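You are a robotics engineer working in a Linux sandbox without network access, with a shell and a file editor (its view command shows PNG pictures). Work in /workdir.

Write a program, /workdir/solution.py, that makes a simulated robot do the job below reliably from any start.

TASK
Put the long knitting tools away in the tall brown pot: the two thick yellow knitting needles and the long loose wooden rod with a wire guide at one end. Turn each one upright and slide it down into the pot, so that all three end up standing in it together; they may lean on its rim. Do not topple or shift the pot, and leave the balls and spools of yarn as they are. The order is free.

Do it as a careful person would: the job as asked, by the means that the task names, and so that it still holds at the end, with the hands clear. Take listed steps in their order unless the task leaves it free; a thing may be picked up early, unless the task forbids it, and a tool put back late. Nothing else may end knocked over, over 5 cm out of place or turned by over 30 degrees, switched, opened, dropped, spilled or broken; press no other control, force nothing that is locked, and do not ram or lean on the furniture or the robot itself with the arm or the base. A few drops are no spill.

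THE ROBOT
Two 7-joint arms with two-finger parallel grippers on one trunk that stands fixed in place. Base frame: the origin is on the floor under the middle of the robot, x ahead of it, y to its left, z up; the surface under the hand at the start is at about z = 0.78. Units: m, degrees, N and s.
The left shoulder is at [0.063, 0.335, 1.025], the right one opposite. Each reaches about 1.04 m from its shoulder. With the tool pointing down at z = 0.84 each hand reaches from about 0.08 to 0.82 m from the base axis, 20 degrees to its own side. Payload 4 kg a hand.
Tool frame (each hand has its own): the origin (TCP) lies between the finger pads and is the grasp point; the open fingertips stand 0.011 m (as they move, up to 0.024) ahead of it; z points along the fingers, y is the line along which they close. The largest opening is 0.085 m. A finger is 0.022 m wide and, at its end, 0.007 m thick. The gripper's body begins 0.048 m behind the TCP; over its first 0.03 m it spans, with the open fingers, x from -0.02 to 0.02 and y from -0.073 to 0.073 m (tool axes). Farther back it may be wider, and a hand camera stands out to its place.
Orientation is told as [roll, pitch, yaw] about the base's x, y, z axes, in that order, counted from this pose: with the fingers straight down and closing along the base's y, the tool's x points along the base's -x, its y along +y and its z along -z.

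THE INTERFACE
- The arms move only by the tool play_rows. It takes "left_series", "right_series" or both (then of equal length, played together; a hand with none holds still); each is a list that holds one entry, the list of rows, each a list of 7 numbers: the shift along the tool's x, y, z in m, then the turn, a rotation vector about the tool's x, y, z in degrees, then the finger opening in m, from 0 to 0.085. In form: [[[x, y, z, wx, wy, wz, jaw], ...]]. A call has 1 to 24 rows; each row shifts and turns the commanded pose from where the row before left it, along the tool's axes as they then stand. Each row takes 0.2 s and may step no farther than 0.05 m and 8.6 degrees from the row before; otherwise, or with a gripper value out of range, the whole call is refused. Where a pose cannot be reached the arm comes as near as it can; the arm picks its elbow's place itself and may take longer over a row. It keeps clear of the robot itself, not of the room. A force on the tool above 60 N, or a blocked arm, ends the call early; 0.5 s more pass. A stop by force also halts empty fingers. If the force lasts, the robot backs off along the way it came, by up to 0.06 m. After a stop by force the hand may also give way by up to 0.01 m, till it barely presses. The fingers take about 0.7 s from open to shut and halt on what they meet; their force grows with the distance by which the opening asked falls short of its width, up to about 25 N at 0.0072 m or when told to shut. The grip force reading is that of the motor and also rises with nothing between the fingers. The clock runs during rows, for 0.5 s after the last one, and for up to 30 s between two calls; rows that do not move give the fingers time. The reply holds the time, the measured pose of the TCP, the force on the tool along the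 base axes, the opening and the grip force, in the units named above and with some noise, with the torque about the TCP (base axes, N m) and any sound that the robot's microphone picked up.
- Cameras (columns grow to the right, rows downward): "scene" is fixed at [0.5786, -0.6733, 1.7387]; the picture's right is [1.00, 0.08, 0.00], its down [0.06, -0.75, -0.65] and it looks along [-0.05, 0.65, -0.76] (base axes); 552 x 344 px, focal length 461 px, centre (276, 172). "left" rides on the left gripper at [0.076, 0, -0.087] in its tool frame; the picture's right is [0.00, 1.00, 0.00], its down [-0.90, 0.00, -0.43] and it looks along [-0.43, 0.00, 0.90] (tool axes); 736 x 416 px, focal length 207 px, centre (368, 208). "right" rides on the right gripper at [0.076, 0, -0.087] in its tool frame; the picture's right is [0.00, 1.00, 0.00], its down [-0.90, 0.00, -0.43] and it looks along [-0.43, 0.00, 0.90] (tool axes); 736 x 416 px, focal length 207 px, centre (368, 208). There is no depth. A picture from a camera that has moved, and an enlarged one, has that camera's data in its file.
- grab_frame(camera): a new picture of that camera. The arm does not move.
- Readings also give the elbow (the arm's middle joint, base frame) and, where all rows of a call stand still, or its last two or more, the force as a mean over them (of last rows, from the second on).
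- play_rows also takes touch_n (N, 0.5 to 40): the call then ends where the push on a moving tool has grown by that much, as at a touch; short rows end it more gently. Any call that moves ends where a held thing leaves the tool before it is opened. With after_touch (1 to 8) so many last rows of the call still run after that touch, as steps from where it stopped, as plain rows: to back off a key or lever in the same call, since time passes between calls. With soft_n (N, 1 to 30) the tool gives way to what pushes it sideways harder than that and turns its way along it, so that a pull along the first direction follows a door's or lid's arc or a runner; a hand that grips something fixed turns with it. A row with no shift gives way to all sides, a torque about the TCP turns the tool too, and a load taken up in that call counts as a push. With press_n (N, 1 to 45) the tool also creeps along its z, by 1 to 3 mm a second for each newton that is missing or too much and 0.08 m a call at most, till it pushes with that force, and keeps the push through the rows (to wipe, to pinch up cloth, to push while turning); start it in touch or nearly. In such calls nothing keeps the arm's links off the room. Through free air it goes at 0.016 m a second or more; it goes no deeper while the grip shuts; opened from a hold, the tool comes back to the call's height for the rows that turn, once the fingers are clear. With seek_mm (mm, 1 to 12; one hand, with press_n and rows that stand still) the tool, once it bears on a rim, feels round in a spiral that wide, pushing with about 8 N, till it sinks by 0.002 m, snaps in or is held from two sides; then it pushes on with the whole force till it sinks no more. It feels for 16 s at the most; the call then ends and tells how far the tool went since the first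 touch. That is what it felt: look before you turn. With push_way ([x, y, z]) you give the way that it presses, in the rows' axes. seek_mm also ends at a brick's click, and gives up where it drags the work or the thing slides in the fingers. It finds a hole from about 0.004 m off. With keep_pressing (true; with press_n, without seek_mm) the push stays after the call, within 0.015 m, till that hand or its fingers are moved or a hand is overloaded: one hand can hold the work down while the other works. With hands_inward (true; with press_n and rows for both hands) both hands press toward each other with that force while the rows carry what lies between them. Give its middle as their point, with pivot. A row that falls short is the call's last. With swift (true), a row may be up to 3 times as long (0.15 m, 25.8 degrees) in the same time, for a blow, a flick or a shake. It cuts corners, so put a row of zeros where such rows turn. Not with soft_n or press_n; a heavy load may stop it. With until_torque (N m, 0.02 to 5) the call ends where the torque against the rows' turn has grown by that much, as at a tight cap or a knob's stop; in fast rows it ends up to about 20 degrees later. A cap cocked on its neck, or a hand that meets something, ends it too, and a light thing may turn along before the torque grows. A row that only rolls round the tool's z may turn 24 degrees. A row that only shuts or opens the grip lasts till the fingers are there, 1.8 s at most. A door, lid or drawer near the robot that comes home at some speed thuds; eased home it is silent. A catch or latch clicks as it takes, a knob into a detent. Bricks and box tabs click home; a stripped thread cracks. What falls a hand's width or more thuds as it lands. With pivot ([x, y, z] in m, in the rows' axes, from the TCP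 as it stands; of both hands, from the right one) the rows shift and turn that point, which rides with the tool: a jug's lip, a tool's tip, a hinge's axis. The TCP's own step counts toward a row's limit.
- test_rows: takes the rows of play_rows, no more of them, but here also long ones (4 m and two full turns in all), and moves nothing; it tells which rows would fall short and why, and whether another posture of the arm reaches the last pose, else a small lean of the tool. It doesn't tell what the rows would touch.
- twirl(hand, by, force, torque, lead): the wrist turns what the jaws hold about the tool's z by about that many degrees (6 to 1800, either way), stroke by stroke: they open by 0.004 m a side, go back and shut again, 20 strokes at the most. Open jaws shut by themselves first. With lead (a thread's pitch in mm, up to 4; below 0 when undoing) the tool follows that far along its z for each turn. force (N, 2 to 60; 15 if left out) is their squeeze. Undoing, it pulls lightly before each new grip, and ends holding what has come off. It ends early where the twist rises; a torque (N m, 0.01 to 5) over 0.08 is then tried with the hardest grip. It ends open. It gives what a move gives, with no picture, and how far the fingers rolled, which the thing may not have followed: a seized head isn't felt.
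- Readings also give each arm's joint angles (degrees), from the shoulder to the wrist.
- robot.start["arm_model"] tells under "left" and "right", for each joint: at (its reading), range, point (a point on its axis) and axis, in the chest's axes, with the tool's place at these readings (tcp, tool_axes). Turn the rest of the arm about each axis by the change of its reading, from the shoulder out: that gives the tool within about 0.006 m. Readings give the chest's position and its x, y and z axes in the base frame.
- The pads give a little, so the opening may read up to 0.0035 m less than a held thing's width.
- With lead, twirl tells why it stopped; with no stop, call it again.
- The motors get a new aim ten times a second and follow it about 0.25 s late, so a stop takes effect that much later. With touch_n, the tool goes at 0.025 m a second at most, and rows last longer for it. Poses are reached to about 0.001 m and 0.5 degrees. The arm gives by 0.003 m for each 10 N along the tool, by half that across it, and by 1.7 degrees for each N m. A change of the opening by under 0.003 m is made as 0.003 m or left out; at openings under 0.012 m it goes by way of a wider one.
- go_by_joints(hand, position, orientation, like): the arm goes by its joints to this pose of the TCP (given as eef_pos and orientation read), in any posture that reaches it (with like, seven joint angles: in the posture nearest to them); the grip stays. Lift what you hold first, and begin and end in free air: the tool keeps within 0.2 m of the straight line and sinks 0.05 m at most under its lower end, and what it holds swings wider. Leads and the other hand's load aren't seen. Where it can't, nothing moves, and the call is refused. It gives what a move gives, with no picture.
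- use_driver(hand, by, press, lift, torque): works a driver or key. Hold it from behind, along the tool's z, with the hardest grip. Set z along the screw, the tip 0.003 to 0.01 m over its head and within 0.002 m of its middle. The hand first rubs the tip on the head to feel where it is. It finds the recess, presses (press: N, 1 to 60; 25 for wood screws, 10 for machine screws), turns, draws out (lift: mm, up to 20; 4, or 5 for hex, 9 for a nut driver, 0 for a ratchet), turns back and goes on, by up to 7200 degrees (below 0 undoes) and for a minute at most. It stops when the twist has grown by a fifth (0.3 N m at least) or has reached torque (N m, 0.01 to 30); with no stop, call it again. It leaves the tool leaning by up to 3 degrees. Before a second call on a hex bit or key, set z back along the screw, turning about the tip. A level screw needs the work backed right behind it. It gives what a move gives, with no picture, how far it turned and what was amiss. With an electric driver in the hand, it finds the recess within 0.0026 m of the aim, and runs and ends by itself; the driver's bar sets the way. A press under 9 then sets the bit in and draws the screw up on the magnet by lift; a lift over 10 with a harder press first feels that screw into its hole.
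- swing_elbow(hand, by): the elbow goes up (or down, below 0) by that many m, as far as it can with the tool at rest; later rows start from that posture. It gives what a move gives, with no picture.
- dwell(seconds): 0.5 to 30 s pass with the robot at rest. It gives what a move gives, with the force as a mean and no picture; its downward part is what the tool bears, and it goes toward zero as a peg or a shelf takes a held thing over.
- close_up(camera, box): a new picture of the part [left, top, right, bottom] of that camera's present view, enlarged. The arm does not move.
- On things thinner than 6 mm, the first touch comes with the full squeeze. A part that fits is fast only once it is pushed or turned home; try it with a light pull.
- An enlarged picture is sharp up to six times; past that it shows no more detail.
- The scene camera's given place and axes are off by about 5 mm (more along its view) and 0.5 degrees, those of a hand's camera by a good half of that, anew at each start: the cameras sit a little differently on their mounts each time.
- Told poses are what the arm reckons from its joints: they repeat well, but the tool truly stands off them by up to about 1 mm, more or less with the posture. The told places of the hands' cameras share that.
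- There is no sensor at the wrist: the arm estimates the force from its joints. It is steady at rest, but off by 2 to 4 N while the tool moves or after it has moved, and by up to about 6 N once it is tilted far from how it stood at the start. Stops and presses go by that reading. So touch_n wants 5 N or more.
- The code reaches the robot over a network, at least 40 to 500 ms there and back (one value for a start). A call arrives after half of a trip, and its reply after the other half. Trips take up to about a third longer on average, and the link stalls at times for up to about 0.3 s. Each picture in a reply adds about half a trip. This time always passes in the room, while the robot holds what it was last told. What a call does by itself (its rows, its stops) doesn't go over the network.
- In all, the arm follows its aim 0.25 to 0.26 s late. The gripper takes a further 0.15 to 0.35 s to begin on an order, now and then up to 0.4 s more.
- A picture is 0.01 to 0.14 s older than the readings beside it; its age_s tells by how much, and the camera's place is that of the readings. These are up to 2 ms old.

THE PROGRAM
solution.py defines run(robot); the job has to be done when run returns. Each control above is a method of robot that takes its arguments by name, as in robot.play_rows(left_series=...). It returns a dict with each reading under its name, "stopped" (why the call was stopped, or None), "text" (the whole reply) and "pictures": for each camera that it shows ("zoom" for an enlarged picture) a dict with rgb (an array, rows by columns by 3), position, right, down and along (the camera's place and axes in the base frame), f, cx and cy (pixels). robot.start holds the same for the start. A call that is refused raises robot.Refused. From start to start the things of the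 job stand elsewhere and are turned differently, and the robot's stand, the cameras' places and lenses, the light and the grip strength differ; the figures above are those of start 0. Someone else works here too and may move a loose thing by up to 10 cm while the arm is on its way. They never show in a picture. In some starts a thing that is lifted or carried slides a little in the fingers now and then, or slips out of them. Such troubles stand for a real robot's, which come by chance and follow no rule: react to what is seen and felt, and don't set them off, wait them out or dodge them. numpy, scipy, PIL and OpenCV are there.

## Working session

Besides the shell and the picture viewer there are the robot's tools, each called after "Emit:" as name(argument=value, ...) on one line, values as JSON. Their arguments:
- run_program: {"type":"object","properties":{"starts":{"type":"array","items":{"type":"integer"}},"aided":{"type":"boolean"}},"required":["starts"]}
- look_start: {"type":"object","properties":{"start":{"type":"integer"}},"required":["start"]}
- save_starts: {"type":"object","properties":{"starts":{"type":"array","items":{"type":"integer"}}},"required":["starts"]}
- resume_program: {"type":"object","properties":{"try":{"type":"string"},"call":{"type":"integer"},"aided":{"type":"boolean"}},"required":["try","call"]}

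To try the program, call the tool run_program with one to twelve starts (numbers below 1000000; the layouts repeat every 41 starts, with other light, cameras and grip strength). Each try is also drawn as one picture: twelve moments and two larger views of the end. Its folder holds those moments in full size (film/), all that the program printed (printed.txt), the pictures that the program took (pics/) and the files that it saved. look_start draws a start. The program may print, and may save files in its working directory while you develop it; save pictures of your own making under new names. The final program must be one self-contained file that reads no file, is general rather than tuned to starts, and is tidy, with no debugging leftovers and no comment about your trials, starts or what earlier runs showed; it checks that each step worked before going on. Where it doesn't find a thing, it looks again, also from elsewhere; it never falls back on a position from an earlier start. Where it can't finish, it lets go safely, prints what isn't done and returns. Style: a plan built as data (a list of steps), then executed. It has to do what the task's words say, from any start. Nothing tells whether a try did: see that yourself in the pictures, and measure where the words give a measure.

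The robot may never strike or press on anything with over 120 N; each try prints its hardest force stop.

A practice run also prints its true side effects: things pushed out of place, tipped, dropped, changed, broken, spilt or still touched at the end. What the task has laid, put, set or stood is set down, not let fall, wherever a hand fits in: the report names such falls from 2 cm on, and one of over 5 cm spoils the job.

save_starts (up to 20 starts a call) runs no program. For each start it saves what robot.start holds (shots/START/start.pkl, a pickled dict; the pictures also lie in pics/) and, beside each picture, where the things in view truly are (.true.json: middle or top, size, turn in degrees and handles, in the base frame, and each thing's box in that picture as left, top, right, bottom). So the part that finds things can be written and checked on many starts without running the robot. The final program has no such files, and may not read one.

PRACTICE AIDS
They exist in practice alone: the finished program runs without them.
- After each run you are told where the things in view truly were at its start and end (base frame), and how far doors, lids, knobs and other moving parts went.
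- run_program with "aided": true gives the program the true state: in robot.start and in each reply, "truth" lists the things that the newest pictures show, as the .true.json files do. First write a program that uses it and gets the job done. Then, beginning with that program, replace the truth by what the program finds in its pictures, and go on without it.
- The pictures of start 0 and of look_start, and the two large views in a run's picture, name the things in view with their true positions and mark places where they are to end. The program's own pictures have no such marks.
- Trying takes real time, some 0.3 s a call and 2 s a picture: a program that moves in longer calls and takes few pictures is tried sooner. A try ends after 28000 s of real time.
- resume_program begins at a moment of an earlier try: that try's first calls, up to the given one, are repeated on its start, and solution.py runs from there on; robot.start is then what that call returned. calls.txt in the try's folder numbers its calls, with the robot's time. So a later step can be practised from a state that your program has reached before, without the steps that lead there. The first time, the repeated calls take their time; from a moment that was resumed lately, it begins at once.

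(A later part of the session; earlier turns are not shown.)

```bash
cd /workdir && ls && cat mk.sh && wc -l src/* && cat src/a_head.py src/b_geom.py src/c_arm.py
```

```text
__pycache__
kin0.py
lib0.py
mk.sh
mm.py
mont.py
off.py
pics
runs
shots
solution.py
src
start0
sv.py
t1.py
t10.py
t11.py
t12.py
t13.py
t14.py
t15.py
t16.py
t2.py
t3.py
t4.py
t5.py
t6.py
t7.py
t8.py
t9.py
tl.py
v
#!/bin/bash
# usage: mk.sh [patch.py] -> development build
cd /workdir; cat src/[a-h]_*.py src/z_dev.py $1 > solution.py; python3 -c "import ast;ast.parse(open('/workdir/solution.py').read())" && wc -l solution.py
   65 src/a_head.py
  101 src/b_geom.py
  160 src/c_arm.py
  154 src/d_view.py
  342 src/e_find.py
  172 src/f_body.py
  156 src/g_plan.py
  367 src/h_job.py
   20 src/z_collect.py
   32 src/z_dev.py
 1569 total
"""Stand the two knitting needles and the wooden rod in the tall pot.

One hand takes a tool near one end, turns it upright and lowers it to the floor of the pot, while the
other hand's camera measures the pot and how the tool sits in the fingers. All places come from the
hand cameras; every move is checked first against a sphere model of the arms.
"""
import contextlib
import itertools
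import warnings
from dataclasses import dataclass

import cv2
import numpy as np
from scipy.optimize import least_squares
from scipy.spatial import cKDTree
from scipy.spatial.transform import Rotation

HANDS = ("left", "right")
UP = np.array([0.0, 0.0, 1.0])
TOOL_AT_REST = np.diag([-1.0, 1.0, -1.0])
CAMERA_PLACE = np.array([0.076, 0.0, -0.087])
CAMERA_PITCH = 25.6
PARKED = (-12, 0, 0, 75, 0, 70)  # joint angles that keep an arm at its own side
OPEN = 0.085
FINGERTIP = 0.024
STEREO = 0.05  # the step between pictures that are taken in a row
HOVER = 0.05  # how far a carried tool's foot waits over the rim

TABLE = 0.78
CLUTTER = TABLE + 0.11
POT_OUTER, POT_INNER = 0.045, 0.041
POT_FLOOR, POT_RIM = TABLE + 0.005, TABLE + 0.2
TOP_PIECE = 0.016  # a needle's point or the rod's cap, beyond the length that shows its colour


@dataclass(frozen=True)
class Kind:
    """A sort of long tool. `knob` is its largest radius at the lower end and `guide` the reach of its wires.
    `tints` are mixes of log red, green and blue in which it stands out by about 1 from what is beside it;
    `hues` are such mixes, each with the least value that the tool's own colour has in it."""
    name: str
    length: float
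    radius: float
    knob: float
    guide: float
    opening: float
    holds: tuple
    least: float
    tints: tuple
    hues: tuple


NEEDLE = Kind("knitting needle", length=0.385, radius=0.0035, knob=0.007, guide=0.0,
              opening=0.03, holds=(0.03, 0.05, 0.07, 0.09, 0.11, 0.135), least=0.15,
              tints=((0.5, 2.5, -3.0),), hues=((-1, 2, -1, 0.27), (1, -1, 0, 0.03)))
ROD = Kind("wooden rod", length=0.3, radius=0.007, knob=0.007, guide=0.056,
           opening=0.04, holds=(0.025, 0.035, 0.045), least=0.3,
           tints=((0.5, -10.5, 11.5), (1.0, 1.0, 1.0), (3.5, 0.5, -2.5)),
           hues=((-1, 2, -1, -0.1), (1, -2, 1, -0.15), (1, 0, -1, 0.05), (-1, 0, 1, -1.0)))


class Setback(Exception):
    """A step did not work out."""


# ---------------------------------------------------------------- geometry

def norm(v):
    return np.linalg.norm(v, axis=-1)


def unit(v):
    v = np.asarray(v, float)
    return v / (norm(v)[..., None] + 1e-12)


def level(v):
    return np.asarray(v) * (1.0, 1.0, 0.0)


def heading(degrees):
    angle = np.radians(degrees)
    return np.stack([np.cos(angle), np.sin(angle), np.zeros_like(angle)], -1)


def turn(axis, degrees):
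    return Rotation.from_rotvec(unit(axis) * np.radians(degrees)).as_matrix()


def frame(z, x_hint):
    """Axes (as columns) with the given z and with x as near to the hint as can be."""
    y, z = np.broadcast_arrays(unit(np.cross(z, x_hint)), unit(z))
    return np.stack([np.cross(y, z), y, z], -1)


def between(a, b, spacing):
    return np.linspace(a, b, int(norm(np.subtract(b, a)) / spacing) + 2)


def sheet(centre, u, v, half_u, half_v, step):
    """A grid of points on a plane."""
    a, b = np.meshgrid(np.arange(-half_u, half_u, step), np.arange(-half_v, half_v, step))
    return np.asarray(centre) + a[..., None] * u + b[..., None] * v


def poses_between(start, end, step=0.045, degrees=8.0):
    """Evenly spaced poses on the straight way from one pose to another, without the first."""
    (p0, r0), (p1, r1) = start, end
    swing = Rotation.from_matrix(r0.T @ r1).as_rotvec()
    count = int(max(norm(p1 - p0) / step, np.degrees(norm(swing)) / degrees)) + 1
    return [(p0 + s * (p1 - p0), r0 @ Rotation.from_rotvec(s * swing).as_matrix())
            for s in np.arange(1, count + 1) / count]


@dataclass(eq=False)
class Stick:
    """A long tool as a line from the end that goes into the pot to the other."""
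    kind: Kind
    foot: np.ndarray
    top: np.ndarray

    @property
    def axis(self):
        return unit(self.top - self.foot)

    @property
    def middle(self):
        return (self.top + self.foot) / 2

    def reversed(self):
        return Stick(self.kind, self.top, self.foot)

    def moved(self, shift, axes=np.eye(3)):
        return Stick(self.kind, axes @ self.foot + shift, axes @ self.top + shift)

    def seen_from(self, position, axes):
        return self.moved(-axes.T @ position, axes.T)

    def at_height(self, z):
        return self.foot + self.axis * (z - self.foot[2]) / self.axis[2]

    def distance(self, points):
        along = np.clip((points - self.foot) @ self.axis, 0, norm(self.top - self.foot))
        return norm(points - self.foot - along[..., None] * self.axis)

    def offset(self, other):
        """How far the other's ends lie from this one's."""
        return min(norm(self.foot - o.foot) + norm(self.top - o.top) for o in (other, other.reversed())) / 2

    def runs_along(self, other):
        """Whether the other is this very tool, or a mere part of its picture."""
        gaps = self.distance(np.linspace(other.foot, other.top, 11))
        return np.mean(gaps < (0.01 if other.kind == self.kind else 0.035)) > 0.7

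    def spheres(self, spacing=0.008):
        """Rows of x, y, z, radius; the wire guide counts as a disc, since its roll is not known."""
        rows = [(*p, self.kind.radius) for p in between(self.foot, self.top + TOP_PIECE * self.axis, spacing)]
        rows.append((*(self.foot + self.kind.knob * self.axis), self.kind.knob))
        if self.kind.guide:
            across = frame(self.axis, (0.31, 0.59, 0.74))
            for share, spoke in itertools.product((0.5, 1.0), heading(np.arange(0, 360, 30))):
                place = self.top + share * (self.kind.guide * across @ spoke + 0.012 * self.axis)
                rows.append((*place, 0.008))
        return np.array(rows)


# ---------------------------------------------------------------- the arms

def hand_spheres(jaw):
    """The hand at a finger opening, as rows of x, y, z, radius in the tool frame."""
    tip = FINGERTIP - 0.057 + np.sqrt(0.057 ** 2 - (jaw / 2 - 0.006) ** 2)
    rows = [(0, 0, z, 0.04) for z in (-0.125, -0.16, -0.195, -0.23)]
    rows += [(0, 0, -0.27, 0.048), (0.084, 0, -0.104, 0.02), (0.055, 0, -0.118, 0.012),
             (-0.044, 0, -0.104, 0.024), (0, 0, -0.07, 0.022)]
    for side in (-1, 1):
        rows += [(0.06, side * 0.026, -0.158, 0.027), (0, side * 0.022, -0.088, 0.023)]
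        rows += [(x, side * (jaw / 2 + 0.005), tip - back, 0.005)
                 for x in (-0.007, 0.007) for back in (0.004, 0.014, 0.026)]
        knuckle = np.array([0, side * (0.055 + 0.12 * jaw), -0.066 - 0.27 * jaw])
        joint = np.array([0, side * (0.021 + 0.55 * jaw), tip - 0.05])
        rows += [(*p, 0.013) for p in np.linspace(knuckle, joint, 4)]
        rows.append((0, side * (jaw / 2 + 0.009), tip - 0.04, 0.012))
        rows += [(x, *p, 0.009) for x in (-0.008, 0.008)
                 for p in np.linspace((side * 0.014, -0.075), (side * (jaw / 2 + 0.006), tip - 0.045), 4)]
    return np.array(rows)


def carried(spheres, positions, axes):
    """Spheres given in the tool frame, placed at one tool pose or at many."""
    centres = np.asarray(positions)[..., None, :] + spheres[:, :3] @ np.swapaxes(axes, -1, -2)
    return np.concatenate([centres, np.broadcast_to(spheres[:, 3:], (*centres.shape[:-1], 1))], -1)


class Arm:
    """Kinematics of one arm, for many postures (rows of joint angles in degrees) at once."""
    UPPER, FORE = 7, 7

    def __init__(self, start, hand):
        model = start["arm_model"][hand]
        chest, chest_axes = np.array(start["chest position"]), np.array(start["chest axes"])
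        self.zero = np.array(model["at"])
        self.low, self.high = np.array(model["range"]).T
        self.points = np.array(model["point"]) @ chest_axes + chest
        self.axes = unit(np.array(model["axis"]) @ chest_axes)
        self.tcp = np.array(model["tcp"]) @ chest_axes + chest
        self.tool = Rotation.from_matrix((np.array(model["tool_axes"]) @ chest_axes).T).as_matrix()
        self.shoulder = self.points[1]

    def forward(self, q):
        """Tool positions, tool axes, joint places and joint axes."""
        q = np.atleast_2d(q)
        rot, shift = np.tile(np.eye(3), (len(q), 1, 1)), np.zeros((len(q), 3))
        places, axes = [], []
        for point, axis, angle in zip(self.points, self.axes, np.radians(q - self.zero).T):
            places.append(rot @ point + shift)
            axes.append(rot @ axis)
            rot = rot @ Rotation.from_rotvec(angle[:, None] * axis).as_matrix()
            shift = places[-1] - rot @ point
        return rot @ self.tcp + shift, rot @ self.tool, np.stack(places, 1), np.stack(axes, 1)

    def solve(self, positions, axes, q, rounds=40):
        """Least-motion postures from q to the tool poses, and whether they reach them."""
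        q = np.array(np.atleast_2d(q), float)
        for _ in range(rounds):
            tcp, tool, places, joint_axes = self.forward(q)
            swing = Rotation.from_matrix(axes @ np.swapaxes(tool, 1, 2)).as_rotvec()
            error = np.concatenate([positions - tcp, 0.3 * swing], 1)
            rates = np.concatenate([np.cross(joint_axes, tcp[:, None] - places), 0.3 * joint_axes], 2)
            damped = np.swapaxes(rates, 1, 2) @ rates + 4e-4 * np.eye(6)
            step = np.degrees(rates @ np.linalg.solve(damped, error[..., None]))[..., 0]
            step *= np.minimum(1, 25 / (np.abs(step).max(1, keepdims=True) + 1e-9))
            q = np.clip(q + step, self.low + 4, self.high - 4)
        return q, norm(error) < 0.002

    def postures(self, positions, axes, now):
        """Several postures for each tool pose: the pose's index and the joint angles."""
        positions, axes = np.reshape(positions, (-1, 3)), np.reshape(axes, (-1, 3, 3))
        seeds = [now] + [(a, 25, b, 80, c, 60, d) for a, b, c in ((0, 0, 0), (50, 40, -50), (-40, -40, 50))
                         for d in (-90, 90)]
        index = np.repeat(np.arange(len(positions)), len(seeds))
        q, reached = self.solve(positions[index], axes[index], np.tile(seeds, (len(positions), 1)))
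        return index[reached], q[reached]

    def follow(self, q, poses):
        """The postures that rows through these tool poses lead to, and whether they go smoothly."""
        trail, smooth = [np.atleast_2d(q)], True
        for position, axes in poses:
            q, reached = self.solve(position, axes, trail[-1], rounds=6)
            smooth = smooth & reached & (np.abs(q - trail[-1]).max(1) < 25)
            trail.append(q)
        return np.stack(trail, 1), smooth

    def strain(self, q):
        """A cost that grows near joint limits, a straight wrist or elbow, and for a low elbow."""
        shape, q = q.shape[:-1], q.reshape(-1, 7)
        room = np.minimum(q - self.low, self.high - q)
        near = np.clip(1 - room / 25, 0, 1) ** 2
        straight = np.clip(1 - np.abs(q[:, [3, 5]]) / 35, 0, 1) ** 2
        places = self.forward(q)[2]
        reach = unit(places[:, 5] - places[:, 1])
        elbow = unit(np.cross(np.cross(reach, places[:, 3] - places[:, 1]), reach))
        sideways = np.abs(np.sum(elbow * unit(np.cross(UP, reach)), 1))
        low = np.clip((self.shoulder[2] + 0.15 - places[:, 3, 2]) / 0.15, 0, None)
        return (near.sum(1) + straight.sum(1) + 0.5 * sideways ** 2 + low).reshape(shape)

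    def spheres(self, q, tool_spheres):
        """Upper arm, forearm and whatever rides on the tool, for each posture."""
        tcp, tool, places, _ = self.forward(q)
        upper = np.linspace(places[:, 1], places[:, 3], self.UPPER, axis=1)
        fore = np.linspace(places[:, 3], places[:, 5], self.FORE, axis=1)
        links = np.concatenate([upper, fore], 1)
        links = np.concatenate([links, np.full((*links.shape[:2], 1), 0.058)], 2)
        return np.concatenate([links, carried(tool_spheres, tcp, tool)], 1)


class Obstacles:
    """Spheres to keep away from, above a floor; the clutter is taken to rise towards the bench's far corners."""

    def __init__(self, spheres, floor, far=0.08):
        self.floor, self.far = floor, far
        self.groups = [(cKDTree(spheres[spheres[:, 3] == r, :3]), r) for r in np.unique(spheres[:, 3])]

    def gaps(self, spheres):
        """The free distance around each sphere."""
        centres, radii = spheres[..., :3], spheres[..., 3]
        corner = np.minimum(centres[..., 0] - 0.7, np.abs(centres[..., 1]) - 0.25)
        nearest = centres[..., 2] - self.floor - (self.floor >= CLUTTER) * np.clip(corner + 0.05, 0, 0.1)
        for tree, radius in self.groups:
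            nearest = np.minimum(nearest, tree.query(centres, distance_upper_bound=self.far + radii.max(initial=0) + radius)[0] - radius)
        return np.minimum(nearest - radii, self.far)

    def arm_gap(self, arm, q, tool_spheres):
        """The least free distance for each posture, also from the arm's own links and the bench's sides."""
        body = arm.spheres(q.reshape(-1, 7), tool_spheres)
        own = np.concatenate([body[:, :arm.UPPER], body[:, :1] - (0, 0, 0.1, 0), body[:, :1] - (0, 0, 0.2, 0)], 1)
        tool = body[:, arm.UPPER + arm.FORE:]
        folded = norm(own[:, :, None, :3] - tool[:, None, :, :3]) - own[:, :, None, 3] - tool[:, None, :, 3]
        sides = 0.6 - np.abs(body[..., 1]) - body[..., 3] + np.clip(0.3 - body[..., 0], 0, None)
        return np.minimum.reduce([self.gaps(body).min(1), folded.min((1, 2)), sides.min(1)]).reshape(q.shape[:-1])


def joint_way(arm, start, goal, gap_of, margin=0.04):
    """Postures that lead from start to goal in straight pieces which keep the margin, or None."""
    need = min(margin, *(gap_of(np.array([start, goal])) - 0.004))

    def clear(a, b):
        return gap_of(between(a, b, 4.0)).min() >= need

    if clear(start, goal):
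        return [goal]
    dice = np.random.default_rng(0)
    vias = start + dice.uniform(0, 1, (900, 1)) * (goal - start) + dice.normal(0, 1, (900, 7)) * dice.uniform(5, 45, (900, 1))
    vias = np.clip(vias, arm.low + 10, arm.high - 10)
    vias = vias[gap_of(vias) >= need + 0.005]
    vias = vias[np.argsort(norm(vias - start) + norm(vias - goal))][:150]
    first, last = [], []
    for via in vias:
        from_start, to_goal = clear(start, via), clear(via, goal)
        if from_start and to_goal:
            return [via, goal]
        first += [via] * bool(from_start)
        last += [via] * bool(to_goal)
    pairs = sorted(itertools.product(first, last), key=lambda pair: norm(pair[0] - pair[1]))
    return next(([a, b, goal] for a, b in pairs[:60] if clear(a, b)), None)
```

```bash
cd /workdir && cat src/d_view.py
```

```text
# ---------------------------------------------------------------- pictures

class View:
    """A picture with its camera. `mount` is the correction that all pictures of that camera share."""
    COARSE = 4

    def __init__(self, picture, camera, mount, body):
        self.rgb = np.asarray(picture["rgb"])
        self.camera, self.mount = camera, mount
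        self.f, self.centre = picture["f"], np.array([picture["cx"], picture["cy"]]) - 0.5
        self.lens_f = self.f
        self.told_position = np.array(picture["position"])
        self.told_axes = Rotation.from_matrix(np.array([picture[k] for k in ("right", "down", "along")]).T).as_matrix()
        self.size = np.array(self.rgb.shape[1::-1])
        self.logs = np.log(self.rgb.astype(np.float32) + 14)
        self.robot_range = self._range_to(body)
        self.pot = None

    def _range_to(self, spheres):
        """How far each (coarse) pixel looks before it meets the robot."""
        columns, rows = (np.arange(self.COARSE / 2, n + self.COARSE / 2, self.COARSE) for n in self.size)
        rays = self.rays(np.stack(np.meshgrid(columns, rows), -1)) @ self.told_axes.T
        return range_to_spheres(self.told_position, rays, spheres)

    def pose(self, mount=None):
        mount = self.mount if mount is None else mount
        return (self.told_position + self.told_axes @ mount[:3],
                self.told_axes @ Rotation.from_rotvec(mount[3:]).as_matrix())

    @property
    def position(self):
        return self.pose()[0]

    def rays(self, pixels):
        """Directions in the camera's own axes."""
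        return unit(np.concatenate([(pixels - self.centre) / self.f, np.ones_like(pixels[..., :1])], -1))

    def project(self, points):
        position, axes = self.pose()
        local = (points - position) @ axes
        return self.centre + self.f * local[..., :2] / np.maximum(local[..., 2:], 1e-4)

    def sees(self, points):
        pixels = self.project(points)
        inside = np.all((pixels > 1) & (pixels < self.size - 2), -1)
        cell = (np.clip(pixels, 0, self.size - 1) // self.COARSE).astype(int)
        free = inside & (self.robot_range[cell[..., 1], cell[..., 0]] > norm(points - self.position))
        return free if self.pot is None else free & ~self._behind_pot(points)

    def _behind_pot(self, points):
        eye, sight = self.position, points - self.position
        square = np.sum(level(sight) ** 2, -1) + 1e-9
        nearest = sight @ level(self.pot - eye) / square
        chord = nearest ** 2 - (norm(level(self.pot - eye)) ** 2 - POT_OUTER ** 2) / square
        enter, leave = (nearest + side * np.sqrt(np.abs(chord)) for side in (-1, 1))
        walled = [(share > 0) & (share < 1) & (eye[2] + share * sight[..., 2] < POT_RIM - 0.002) for share in (enter, leave)]
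        return (chord > 0) & (walled[0] | walled[1] | (enter < 1) & (leave > 1) & (points[..., 2] < POT_RIM - 0.05))

    def sample(self, image, points):
        """The image's values at a two-dimensional array of points."""
        pixels = np.clip(self.project(points), -10, 5000).astype(np.float32)
        return cv2.remap(image, pixels, None, cv2.INTER_LINEAR, borderMode=cv2.BORDER_REPLICATE)


def range_to_spheres(origin, rays, spheres):
    """The distance along each ray to the first sphere; spheres that touch the origin do not count."""
    offsets = (spheres[:, :3] - origin).astype(np.float32)
    beyond = norm(offsets) > spheres[:, 3] + 0.012
    offsets, radii = offsets[beyond], spheres[beyond, 3].astype(np.float32) + 0.002
    along = rays.astype(np.float32) @ offsets.T
    hit = (along > 0) & (along ** 2 > norm(offsets) ** 2 - radii ** 2)
    return np.where(hit, along - radii, np.inf).min(-1)


def in_camera(points, mount):
    """Where points of the tool frame fall in that hand's picture, as slopes from its axis."""
    axes = turn((0, 1, 0), -CAMERA_PITCH) @ turn(UP, 90)
    local = (points - CAMERA_PLACE - axes @ mount[:3]) @ axes @ Rotation.from_rotvec(mount[3:]).as_matrix()
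    return local[..., :2] / local[..., 2:]


class Calibration:
    """Finds how the hand cameras sit on their mounts, from the open fingertips and from what pictures share."""
    SPREAD = np.array([0.003, 0.003, 0.006] + [np.radians(0.4)] * 3)
    PAD_OUTLINE = np.array([(0.0105, 0.049, 0.0085), (0.0105, 0.043, 0.0085), (-0.0105, 0.043, 0.0085), (-0.0105, 0.043, -0.01)])

    def __init__(self):
        self.mounts = {hand: np.zeros(6) for hand in HANDS}
        self.known, self.pairs = [], []

    def add(self, view):
        free = cv2.erode(np.isinf(view.robot_range).astype(np.uint8), np.ones((5, 5), np.uint8))
        free = cv2.resize(free, tuple(view.size), interpolation=cv2.INTER_NEAREST)
        finder = cv2.SIFT_create(1500, contrastThreshold=0.02, enable_precise_upscale=True)
        spots, marks = finder.detectAndCompute(cv2.cvtColor(view.rgb, cv2.COLOR_RGB2GRAY), free)
        if len(spots) < 20:
            return
        rays = view.rays(np.array([spot.pt for spot in spots]))
        for other, other_rays, other_marks in self.known:
            if norm(view.position - other.position) < 0.04:
                continue
            matches = np.array([(a.queryIdx, a.trainIdx) for a, b in cv2.BFMatcher().knnMatch(marks, other_marks, 2)
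                                if a.distance < 0.75 * b.distance], int).reshape(-1, 2)
            pair = (view, rays[matches[:, 0]], other, other_rays[matches[:, 1]])
            fitting = np.flatnonzero(np.abs(self._misses(pair, self.mounts)) < 0.035)
            if len(fitting) >= 12:
                chosen = np.random.default_rng(0).permutation(fitting)[:60]
                self.pairs.append((view, pair[1][chosen], other, pair[3][chosen]))
        self.known.append((view, rays, marks))

    @staticmethod
    def _misses(pair, mounts):
        """The angles by which matched rays miss each other."""
        view, rays, other, other_rays = pair
        (p0, a0), (p1, a1) = view.pose(mounts[view.camera]), other.pose(mounts[other.camera])
        n0, n1 = np.cross(p1 - p0, rays @ a0.T), np.cross(p1 - p0, other_rays @ a1.T)
        return np.sum(n0 * (other_rays @ a1.T), 1) / np.sqrt(norm(n0) ** 2 + norm(n1) ** 2 + 1e-12)

    def _fingertips(self):
        """For each finger: its hand, its outline, and where the middle of that lies in the mean picture."""
        shifts = sheet((0, 0), (1, 0), (0, 1), 14, 14, 0.25).reshape(-1, 1, 2)
        for hand, side in itertools.product(HANDS, (-1, 1)):
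            views = [view for view, _, _ in self.known if view.camera == hand]
            if not views:
                continue
            grey = np.mean([view.rgb.mean(-1) for view in views], 0).astype(np.float32)
            outline = self.PAD_OUTLINE * (1, side, 1)
            corners = in_camera(outline, self.mounts[hand]) * views[0].f + views[0].centre
            points = np.linspace(corners[:-1], corners[1:], 12, axis=1)[:, 2:-2].reshape(-1, 2)
            outward = np.repeat(side * unit(np.diff(corners, axis=0))[:, ::-1] * (-1, 1), 8, 0)
            outer, inner = (cv2.remap(grey, np.float32(points + shifts + s * outward), None, cv2.INTER_CUBIC) for s in (1, -1))
            shift = shifts[np.argmax(np.tanh((outer - inner) / 60).sum(1)), 0]
            yield hand, outline, (corners.mean(0) + shift - views[0].centre) / views[0].f

    def solve(self):
        def residuals(x):
            mounts = dict(zip(HANDS, x.reshape(2, 6) * self.SPREAD))
            return np.concatenate([x] + [self._misses(pair, mounts) / 0.002 for pair in self.pairs])

        def finger_residuals(x):
            mounts = dict(zip(HANDS, x.reshape(2, 6) * self.SPREAD))
            return np.concatenate([(in_camera(outline, mounts[hand]).mean(0) - seen) / (0.0005, 0.002)
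                                   for hand, outline, seen in fingertips])

        x = np.concatenate([self.mounts[hand] / self.SPREAD for hand in HANDS])
        for loss in ("soft_l1", "cauchy"):
            fingertips = list(self._fingertips())
            x = least_squares(lambda x: np.concatenate([residuals(x), np.tile(finger_residuals(x) / 10, 100)]),
                              x, loss=loss, f_scale=1.5, max_nfev=15).x
            for hand, mount in zip(HANDS, x.reshape(2, 6) * self.SPREAD):
                self.mounts[hand][:] = mount
        self.debug = finger_residuals(x).reshape(-1, 2) * (0.0005, 0.002) * 207  # DEV
```

```bash
cd /workdir && cat src/e_find.py
```

```text
# ---------------------------------------------------------------- finding the long tools

def best_run(values):
    """The slice with the largest sum."""
    total = np.concatenate([[0], np.cumsum(values)])
    end = int(np.argmax(total - np.minimum.accumulate(total)))
    return slice(int(np.argmin(total[:end + 1])), end)


def steady_solution(rows, misses):
    """The x near 0 for which rows @ x is near the misses, with little regard for the rows that disagree."""
    weights = np.ones(len(rows))
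    for _ in range(8):
        x = np.linalg.solve(rows.T * weights @ rows + np.eye(rows.shape[1]), rows.T * weights @ misses)
        weights = 1 / (1 + (rows @ x - misses) ** 2)
    return x


def hue_fit(kind, logs):
    """1 for colours that this kind of tool can have, fading to 0 for others."""
    hues = np.float32(kind.hues)
    return np.clip(1 + (logs @ hues[:, :3].T - hues[:, 3]).min(-1) / 0.18, 0, 1)


def ridge_points(image, usable):
    """Middles of bright lines some four pixels wide: places, normal angles and weights."""
    image = cv2.GaussianBlur(image, (0, 0), 0.9)
    soft = cv2.GaussianBlur(image, (0, 0), 1.5)
    xx, yy, xy = (cv2.Sobel(soft, -1, *order) for order in ((2, 0), (0, 2), (1, 1)))
    xx_wide, yy_wide, xy_wide = (cv2.GaussianBlur(part, (0, 0), 0.8) for part in (xx, yy, xy))
    angle = 0.5 * np.arctan2(-2 * xy_wide, yy_wide - xx_wide)
    bend = np.hypot(xx - yy, 2 * xy) - xx - yy
    grid = np.indices(image.shape, np.float32)[::-1].transpose(1, 2, 0)
    normal = np.stack([np.cos(angle), np.sin(angle)], -1)

    def beside(source, distance):
        return np.maximum(*(cv2.remap(source, grid + s * distance * normal, None, cv2.INTER_LINEAR) for s in (-1, 1)))

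    contrast = image - beside(image, 4.0)
    chosen = usable & (contrast > 0.2) & (bend >= beside(bend, 1.0))
    return grid[chosen], angle[chosen], np.minimum(contrast[chosen], 1)


def straight_runs(places, angles, weights, shortest, count):
    """The strongest straight stretches among ridge points, as pairs of end points."""
    bins = (np.round(np.degrees(angles) * 2).astype(int)[:, None] + np.arange(-14, 15)) % 360
    theta = np.radians(bins / 2)
    cells = bins * 4000 + np.round(places[:, :1] * np.cos(theta) + places[:, 1:] * np.sin(theta)).astype(int) + 2000
    keys, cells = np.unique(cells, return_inverse=True)
    cells, weights, runs = cells.reshape(bins.shape), weights.copy(), []
    for _ in range(count if len(places) else 0):
        votes = np.bincount(cells.ravel(), np.repeat(weights, bins.shape[1]))
        key = keys[np.argmax(np.convolve(votes, (0.6, 1, 0.6), "same"))]
        normal = heading(key // 4000 / 2)[:2]
        along = np.array([-normal[1], normal[0]])
        near = np.flatnonzero((np.abs(places @ normal - (key % 4000 - 2000)) < 1.3) & (weights > 0)
                              & (np.abs(np.sin(angles - np.radians(key // 4000 / 2))) < 0.25))
        if len(near) < 5:
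            break
        steps = np.round(places[near] @ along).astype(int)
        steps -= steps.min()
        run = best_run(np.minimum(np.bincount(steps, weights[near]), 1.5) - 0.2)
        members = places[near[(steps >= run.start) & (steps < run.stop)]]
        weights[near] = 0
        if run.stop - run.start > shortest:
            middle = members.mean(0)
            direction = np.linalg.svd(members - middle, full_matrices=False)[2][0]
            spread = (members - middle) @ direction
            runs.append(middle + np.outer([spread.min(), spread.max()], direction))
    return runs


def lines_on(view, kind, plane, count=8):
    """Lines that look like this kind of tool, as they fall on a plane (centre, two axes, two half sizes)."""
    grid = sheet(*plane, 0.55 * kind.radius)
    usable = cv2.erode(view.sees(grid).astype(np.uint8), np.ones((5, 5), np.uint8)) > 0
    logs, step_u, step_v = view.sample(view.logs, grid), grid[0, 1] - grid[0, 0], grid[1, 0] - grid[0, 0]
    usable &= hue_fit(kind, cv2.blur(logs, (3, 3))) > 0.3
    return [grid[0, 0] + run[:, :1] * step_u + run[:, 1:] * step_v for tint in np.float32(kind.tints)
            for run in straight_runs(*ridge_points(logs @ tint, usable), 0.05 / norm(step_u), count)]


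def crossed(view, line, other_view, other_line):
    """The stretch in space that two cameras' lines have in common, or None."""
    sights = [(v.position, unit(ends - v.position)) for v, ends in ((view, line), (other_view, other_line))]
    normals = np.array([unit(np.cross(*rays)) for _, rays in sights])
    axis = np.cross(*normals)
    if norm(axis) < 0.12:
        return None
    spans = []
    for (eye, rays), (other_eye, _), normal in zip(sights, sights[::-1], normals[::-1]):
        ranges = (other_eye - eye) @ normal / (rays @ normal)
        if ranges.min() < 0.05:
            return None
        spans.append(eye + ranges[:, None] * rays)
    ends, axis = np.vstack(spans), unit(axis)
    along = ends @ axis
    shared = min(along[:2].max(), along[2:].max()) - max(along[:2].min(), along[2:].min())
    return ends[np.argsort(along)[1:3]] if shared > 0.04 else None


def contrasts(view, kind, points, axis, offsets=(0.0,), wider=0.0):
    """How much a line stands out from both its sides, at points along it and at offsets across it."""
    sight = points - view.position
    across = unit(np.cross(axis, sight))[:, None]
    grid = points[:, None] + across * np.asarray(offsets)[:, None]
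    side = across * (kind.radius + wider + 0.001 + 1.8 * norm(sight) / view.lens_f)[:, None, None]
    left, core_a, core_b, right = (cv2.blur(view.sample(view.logs, grid + shift), (1, 3))
                                   for shift in (-side, -0.4 * kind.radius * across, 0.4 * kind.radius * across, side))
    core, tints = (core_a + core_b) / 2, np.float32(kind.tints).T
    return np.minimum((core - left) @ tints, (core - right) @ tints).max(-1) * hue_fit(kind, core)


def apart_from(view, points, radius, others):
    """Which points do not run into other tools in this picture."""
    rays, apart = unit(points - view.position), np.ones(len(points), bool)
    for stick in others:
        spots = between(stick.foot, stick.top, 0.003) - view.position
        angles = np.sqrt(np.clip(2 - 2 * rays @ unit(spots).T, 0, None))
        apart &= (angles - (radius + stick.kind.radius) / norm(spots)).min(1) > 1.5 / view.lens_f
    return apart


def evidence(views, kind, points, others=(), wider=0.0):
    """For points on a line: how much the pictures show a tool there, and how well they can tell (both 0 to 1)."""
    total, count = np.zeros(len(points)), np.zeros(len(points))
    for view in views:
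        seen = view.sees(points)
        if seen.any():
            seen &= apart_from(view, points, kind.radius, others)
            shown = contrasts(view, kind, points, unit(points[-1] - points[0]), (-0.0015, 0, 0.0015), wider).max(1)
            weight = seen * np.minimum(kind.radius * view.lens_f / norm(points - view.position), 2) ** 2
            total, count = total + weight * np.clip(2 * shown - 0.3, 0, 1), count + weight
    return total / np.maximum(count, 1e-6), np.minimum(count / 3, 1)


def placed(views, stick, others=(), play=0.3):
    """The tool slid along its line to where it is seen best, and a score that is high if it is seen to end there."""
    step, kind, beyond = 0.003, stick.kind, 20
    size, spare = round(kind.length / step) + 1, round(play / step)
    reach = np.arange(size + 2 * (spare + beyond))
    points = stick.middle + np.outer((reach - reach.mean()) * step, stick.axis)
    shown, weight = evidence(views, kind, points, others, wider=kind.knob - kind.radius)
    gains = np.convolve(((shown - 0.35) * weight)[beyond:-beyond], np.ones(size), "valid")
    gains -= 0.002 * np.abs(np.arange(len(gains)) - spare)
    best = np.flatnonzero(gains > gains.max() - 0.15)
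    first = best[len(best) // 2] + beyond
    inside, before, after = (np.sum(shown[a:b] * weight[a:b]) / (np.sum(weight[a:b]) + 0.1 * (b - a)) for a, b in (
        (first, first + size), (first - beyond, first - 4), (first + size + 4, first + size + beyond)))
    return Stick(kind, points[first], points[first + size - 1]), inside - 0.7 * max(before, after)


def fitted(views, stick, others=(), reach=0.006, slack=np.eye(3) * 0.01):
    """The tool's line drawn onto the middle of what the pictures show; `slack` is how far its ends may go."""
    for _ in range(3):
        shares = np.linspace(0.02, 0.98, 100)
        points, offsets = stick.foot + np.outer(shares, stick.top - stick.foot), np.linspace(-reach, reach, 25)
        rows, misses = [], []
        for view in views:
            seen = (view.sees(points) & apart_from(view, points, stick.kind.radius, others)).reshape(-1, 4).all(1)
            strips = contrasts(view, stick.kind, points, stick.axis, offsets).reshape(-1, 4, len(offsets)).mean(1)
            for block in np.flatnonzero(seen & (strips.max(1) > 0.25)):
                strip, share = strips[block], shares[4 * block:4 * block + 4].mean()
                peak = best_run(strip - 0.6 * strip.max())
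                sight = stick.foot + share * (stick.top - stick.foot) - view.position
                trust = min(strip.max(), 1) / (0.0004 + 0.3 * norm(sight) / view.lens_f)
                across = unit(np.cross(stick.axis, sight)) @ slack
                rows.append(trust * np.concatenate([(1 - share) * across, share * across]))
                misses.append(trust * np.average(offsets[peak], weights=strip[peak] - 0.6 * strip.max()))
        if len(rows) < 4:
            break
        shift = steady_solution(np.array(rows), np.array(misses))
        stick = Stick(stick.kind, stick.foot + slack @ shift[:3], stick.top + slack @ shift[3:])
        reach = max(0.7 * reach, 1.2 * stick.kind.radius)
    return stick


def find_sticks(views, kind, plane_for, plausible, wanted, others=(), hints=()):
    """Up to `wanted` tools of a kind that several pictures agree on, best first."""
    lines = [(view, line) for view in views for line in lines_on(view, kind, plane_for(view))]
    spans = [crossed(*a, *b) for a, b in itertools.combinations(lines, 2) if a[0] is not b[0]]
    guesses = [Stick(kind, *span) for span in spans if span is not None and plausible(Stick(kind, *span))]
    guesses += [fitted(views, hint, others, 0.012) for hint in hints]
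    guesses = sorted((placed(views, guess) for guess in guesses), key=lambda guess: -guess[1])
    found = []
    while len(found) <= wanted:
        known = [*others, *found]
        fresh = [stick for stick, _ in guesses if not any(k.runs_along(stick) for k in known)]
        fresh = sorted(fresh[:40], key=lambda stick: -placed(views, stick, known, 0.03)[1])[:4]
        rated = [placed(views, fitted(views, stick, known), known, 0.06) for stick in fresh]
        stick, score = max((r for r in rated if plausible(r[0])), key=lambda r: r[1], default=(None, 0))
        if score < kind.least:
            break
        found.append(stick)
    while found:
        scores = []
        for index, stick in enumerate(found):
            known = [*others, *found[:index], *found[index + 1:]]
            found[index], score = placed(views, fitted(views, stick, known), known, 0.03)
            scores.append(score)
        LOG(kind.name, "guesses", len(guesses), "scores", np.round(scores, 2))  # DEV
        if len(found) <= wanted and min(scores) >= kind.least:
            break
        del found[np.argmin(scores)]
    return found


def top_mark(view, stick):
    """How much the stick's top looks like the rod's white cap or like a needle's point; about 0 to 1."""
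    shaft = np.linspace(stick.foot, stick.top, 60)
    colours = view.sample(view.logs, shaft[view.sees(shaft) | (shaft == stick.top).all(1), None])[:, 0]
    across = unit(np.cross(stick.axis, stick.top - view.position))
    patch = view.sample(view.logs, sheet(stick.top, stick.axis, across, 0.044, 0.017, 0.002))
    if stick.kind is NEEDLE:
        yellow = np.float32(NEEDLE.hues[0][:3])
        share = patch[4:13, 7:24] @ yellow / max(np.percentile(colours @ yellow, 80), 0.3)
        return 1 - 1.5 * np.clip((share - 0.5) / 0.3, 0, 1).mean()
    patch = cv2.blur(patch, (3, 3))
    blue, warmth = patch[..., 2], patch[8, 17:33, 0] - patch[8, 17:33, 2]
    spot = blue[8, 17:33] - np.maximum.reduce([blue[1, 17:33], blue[15, 17:33], blue[8, 27:43]])
    return np.clip(3 * np.minimum(spot, 2 * (np.median(colours[:, 0] - colours[:, 2]) - warmth)).max(), 0, 1)


def footed(views, stick):
    """The tool turned so that its foot is a needle's knob or the rod's bare end, and how sure that is."""
    marks = []
    for end in (stick, stick.reversed()):
        seeing = [view for view in views if view.sees(end.top + np.outer((-0.03, 0, 0.012), end.axis)).all()]
        weights = [(view.f / norm(end.top - view.position)) ** 2 for view in seeing]
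        marks.append(np.average([top_mark(view, end) for view in seeing], weights=weights) if seeing else 0.5)
    LOG("marks", np.round(marks, 2))  # DEV
    return stick if marks[0] >= marks[1] else stick.reversed(), abs(marks[0] - marks[1])


BENCH = ((0.62, 0.0, TABLE + 0.03), heading(0), heading(90), 0.55, 0.6)


def facing(centre, half_width, half_height):
    """For each view, the upright plane through a place that faces its camera."""
    return lambda view: (centre, unit(np.cross(UP, centre - view.position)), UP, half_width, half_height)


def find_lying(views, kind, wanted, others, plane=BENCH, hints=()):
    def plausible(stick):
        low, high = sorted((stick.foot[2], stick.top[2]))
        return TABLE - 0.015 < low < CLUTTER and high < CLUTTER + 0.08 and abs(stick.axis[2]) < 0.55

    return find_sticks(views, kind, lambda view: plane, plausible, wanted, others, hints)


def find_standing(views, pot, kind, wanted, others, hints=()):
    def plausible(stick):
        return abs(stick.axis[2]) > 0.87 and all(norm(level(stick.at_height(z) - pot)) < POT_INNER + spare
                                                 for z, spare in ((POT_RIM, 0.008), (POT_FLOOR, 0.025)))

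    found = find_sticks(views, kind, facing(pot + (POT_RIM + 0.08) * UP, 0.17, 0.14), plausible, wanted, others, hints)
    found = [stick if stick.axis[2] > 0 else stick.reversed() for stick in found]
    return [stick.moved(stick.at_height(POT_FLOOR) - stick.foot) for stick in found]


def find_held(views, expected, pads, others):
    def plausible(stick):
        return abs(stick.axis @ expected.axis) > 0.7 and norm(np.cross(pads - stick.foot, stick.axis)) < 0.025

    found = find_sticks(views, expected.kind, facing(expected.middle, 0.25, 0.25), plausible, 1, others, [expected])
    return next((stick if stick.axis @ expected.axis > 0 else stick.reversed() for stick in found), None)


# ---------------------------------------------------------------- finding the pot and the things around

def find_pot(views, centre=BENCH[0], half=0.55):
    """The place of the pot's axis, found by its dark mouth with a light rim, or None."""
    step = 0.002
    grid = sheet(level(centre) + POT_RIM * UP, heading(0), heading(90), half, half, step)
    total, count = np.zeros(grid.shape[:2]), np.zeros(grid.shape[:2])
    for view in views:
        logs, seen = cv2.blur(view.sample(view.logs, grid), (2, 2)), view.sees(grid)
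        light, brown = logs[..., 1], logs[..., 0] > logs[..., 2]
        for spoke in heading(np.arange(0, 360, 15))[:, :2]:
            inner, outer = (np.round(-r * spoke[::-1] / step).astype(int) for r in (0.035, 0.043))
            both = np.roll(seen, inner, (0, 1)) & np.roll(seen, outer, (0, 1))
            rise = np.roll(light, outer, (0, 1)) - np.roll(light, inner, (0, 1))
            total += both * np.roll(brown, inner, (0, 1)) * np.clip(rise / 0.3, -1, 1)
            count += both
    score = (total / (count + 8))[24:-24, 24:-24]
    LOG("pot score", score.max())  # DEV
    if score.max() < 0.5:
        return None
    return rim_fitted(views, level(grid[24:-24, 24:-24].reshape(-1, 3)[np.argmax(score)]))


def rim_fitted(views, pot):
    """The pot's place drawn onto the inner edge of its rim."""
    spokes, radii = heading(np.arange(0, 360, 5)), np.linspace(0.033, 0.047, 29)
    rim, slack = pot + POT_RIM * UP, np.array([0.01, 0.01, 0.0005, 0.01])
    for _ in range(3):
        rows, misses = [], []
        for view in views:
            grid = rim + spokes[:, None] * radii[:, None]
            rise = cv2.GaussianBlur(np.gradient(view.sample(view.logs[..., 1], grid), axis=1), (5, 1), 0)
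            sight = unit(grid[:, 14] - view.position)
            sharp = np.hypot(sight[:, 2], np.cross(sight, spokes)[:, 2]) * np.abs(sight[:, 2]) ** 0.5
            for i in np.flatnonzero(view.sees(grid).all(1) & (rise.max(1) > 0.012)):
                peak = best_run(rise[i] - 0.6 * rise[i].max())
                trust = sharp[i] / (0.0003 + 0.4 * norm(rim - view.position) / view.lens_f)
                rows.append(trust * slack * (*spokes[i, :2], -(sight[i] @ spokes[i]) / sight[i, 2], 1))
                misses.append(trust * (radii[peak].mean() - 0.039))
        if len(rows) < 20:
            return None
        rim = rim + (slack * steady_solution(np.array(rows), np.array(misses)))[:3]
    return level(rim)


def stereo_points(first, second, sticks):
    """The surface points that two pictures, taken side by side, agree on, without those of the given tools."""
    if (second.position - first.position) @ first.told_axes[:, 0] < 0:
        first, second = second, first
    base = second.position - first.position
    axes = frame(np.cross(base, first.told_axes[:, 1]), base)
    pixels = np.indices(first.size[::-1])[::-1].transpose(1, 2, 0)
    rays = first.rays(pixels.astype(float))
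    rays = rays / rays[..., 2:] @ axes.T
    matcher = cv2.StereoSGBM_create(0, 96, 5, P1=600, P2=2400, disp12MaxDiff=1, uniquenessRatio=12,
                                    speckleWindowSize=120, speckleRange=1)
    shifts = matcher.compute(*(view.sample(view.rgb, view.position + rays) for view in (first, second))) / 16
    points = first.position + rays[shifts > 8] * (first.f * norm(base) / shifts[shifts > 8])[:, None]
    points = points[first.sees(points) & second.sees(points) & (points[:, 2] > TABLE - 0.02)]
    points = points[np.unique(np.round(points / 0.003), axis=0, return_index=True)[1]]
    return points[apart_from(first, points, 0.004, sticks) & apart_from(second, points, 0.004, sticks)]


def surface_near(views, spot, sticks):
    """The things around a spot as tiny spheres, from three pictures in a row; two pairs have to agree."""
    clouds = [stereo_points(a, b, sticks) for a, b in zip(views, views[1:])]
    clouds = [cloud[norm(cloud - spot) < 0.25] for cloud in clouds]
    kept = [np.zeros((0, 3))]
    for cloud, check, blind in zip(clouds, clouds[::-1], (views[2], views[0])):
        if len(cloud) and len(check):
            confirmed = cKDTree(check).query(cloud)[0] < 0.008
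            kept.append(cloud[confirmed | (~blind.sees(cloud) & (cloud[:, 2] < CLUTTER))])
    return np.pad(np.vstack(kept), ((0, 0), (0, 1)))
```

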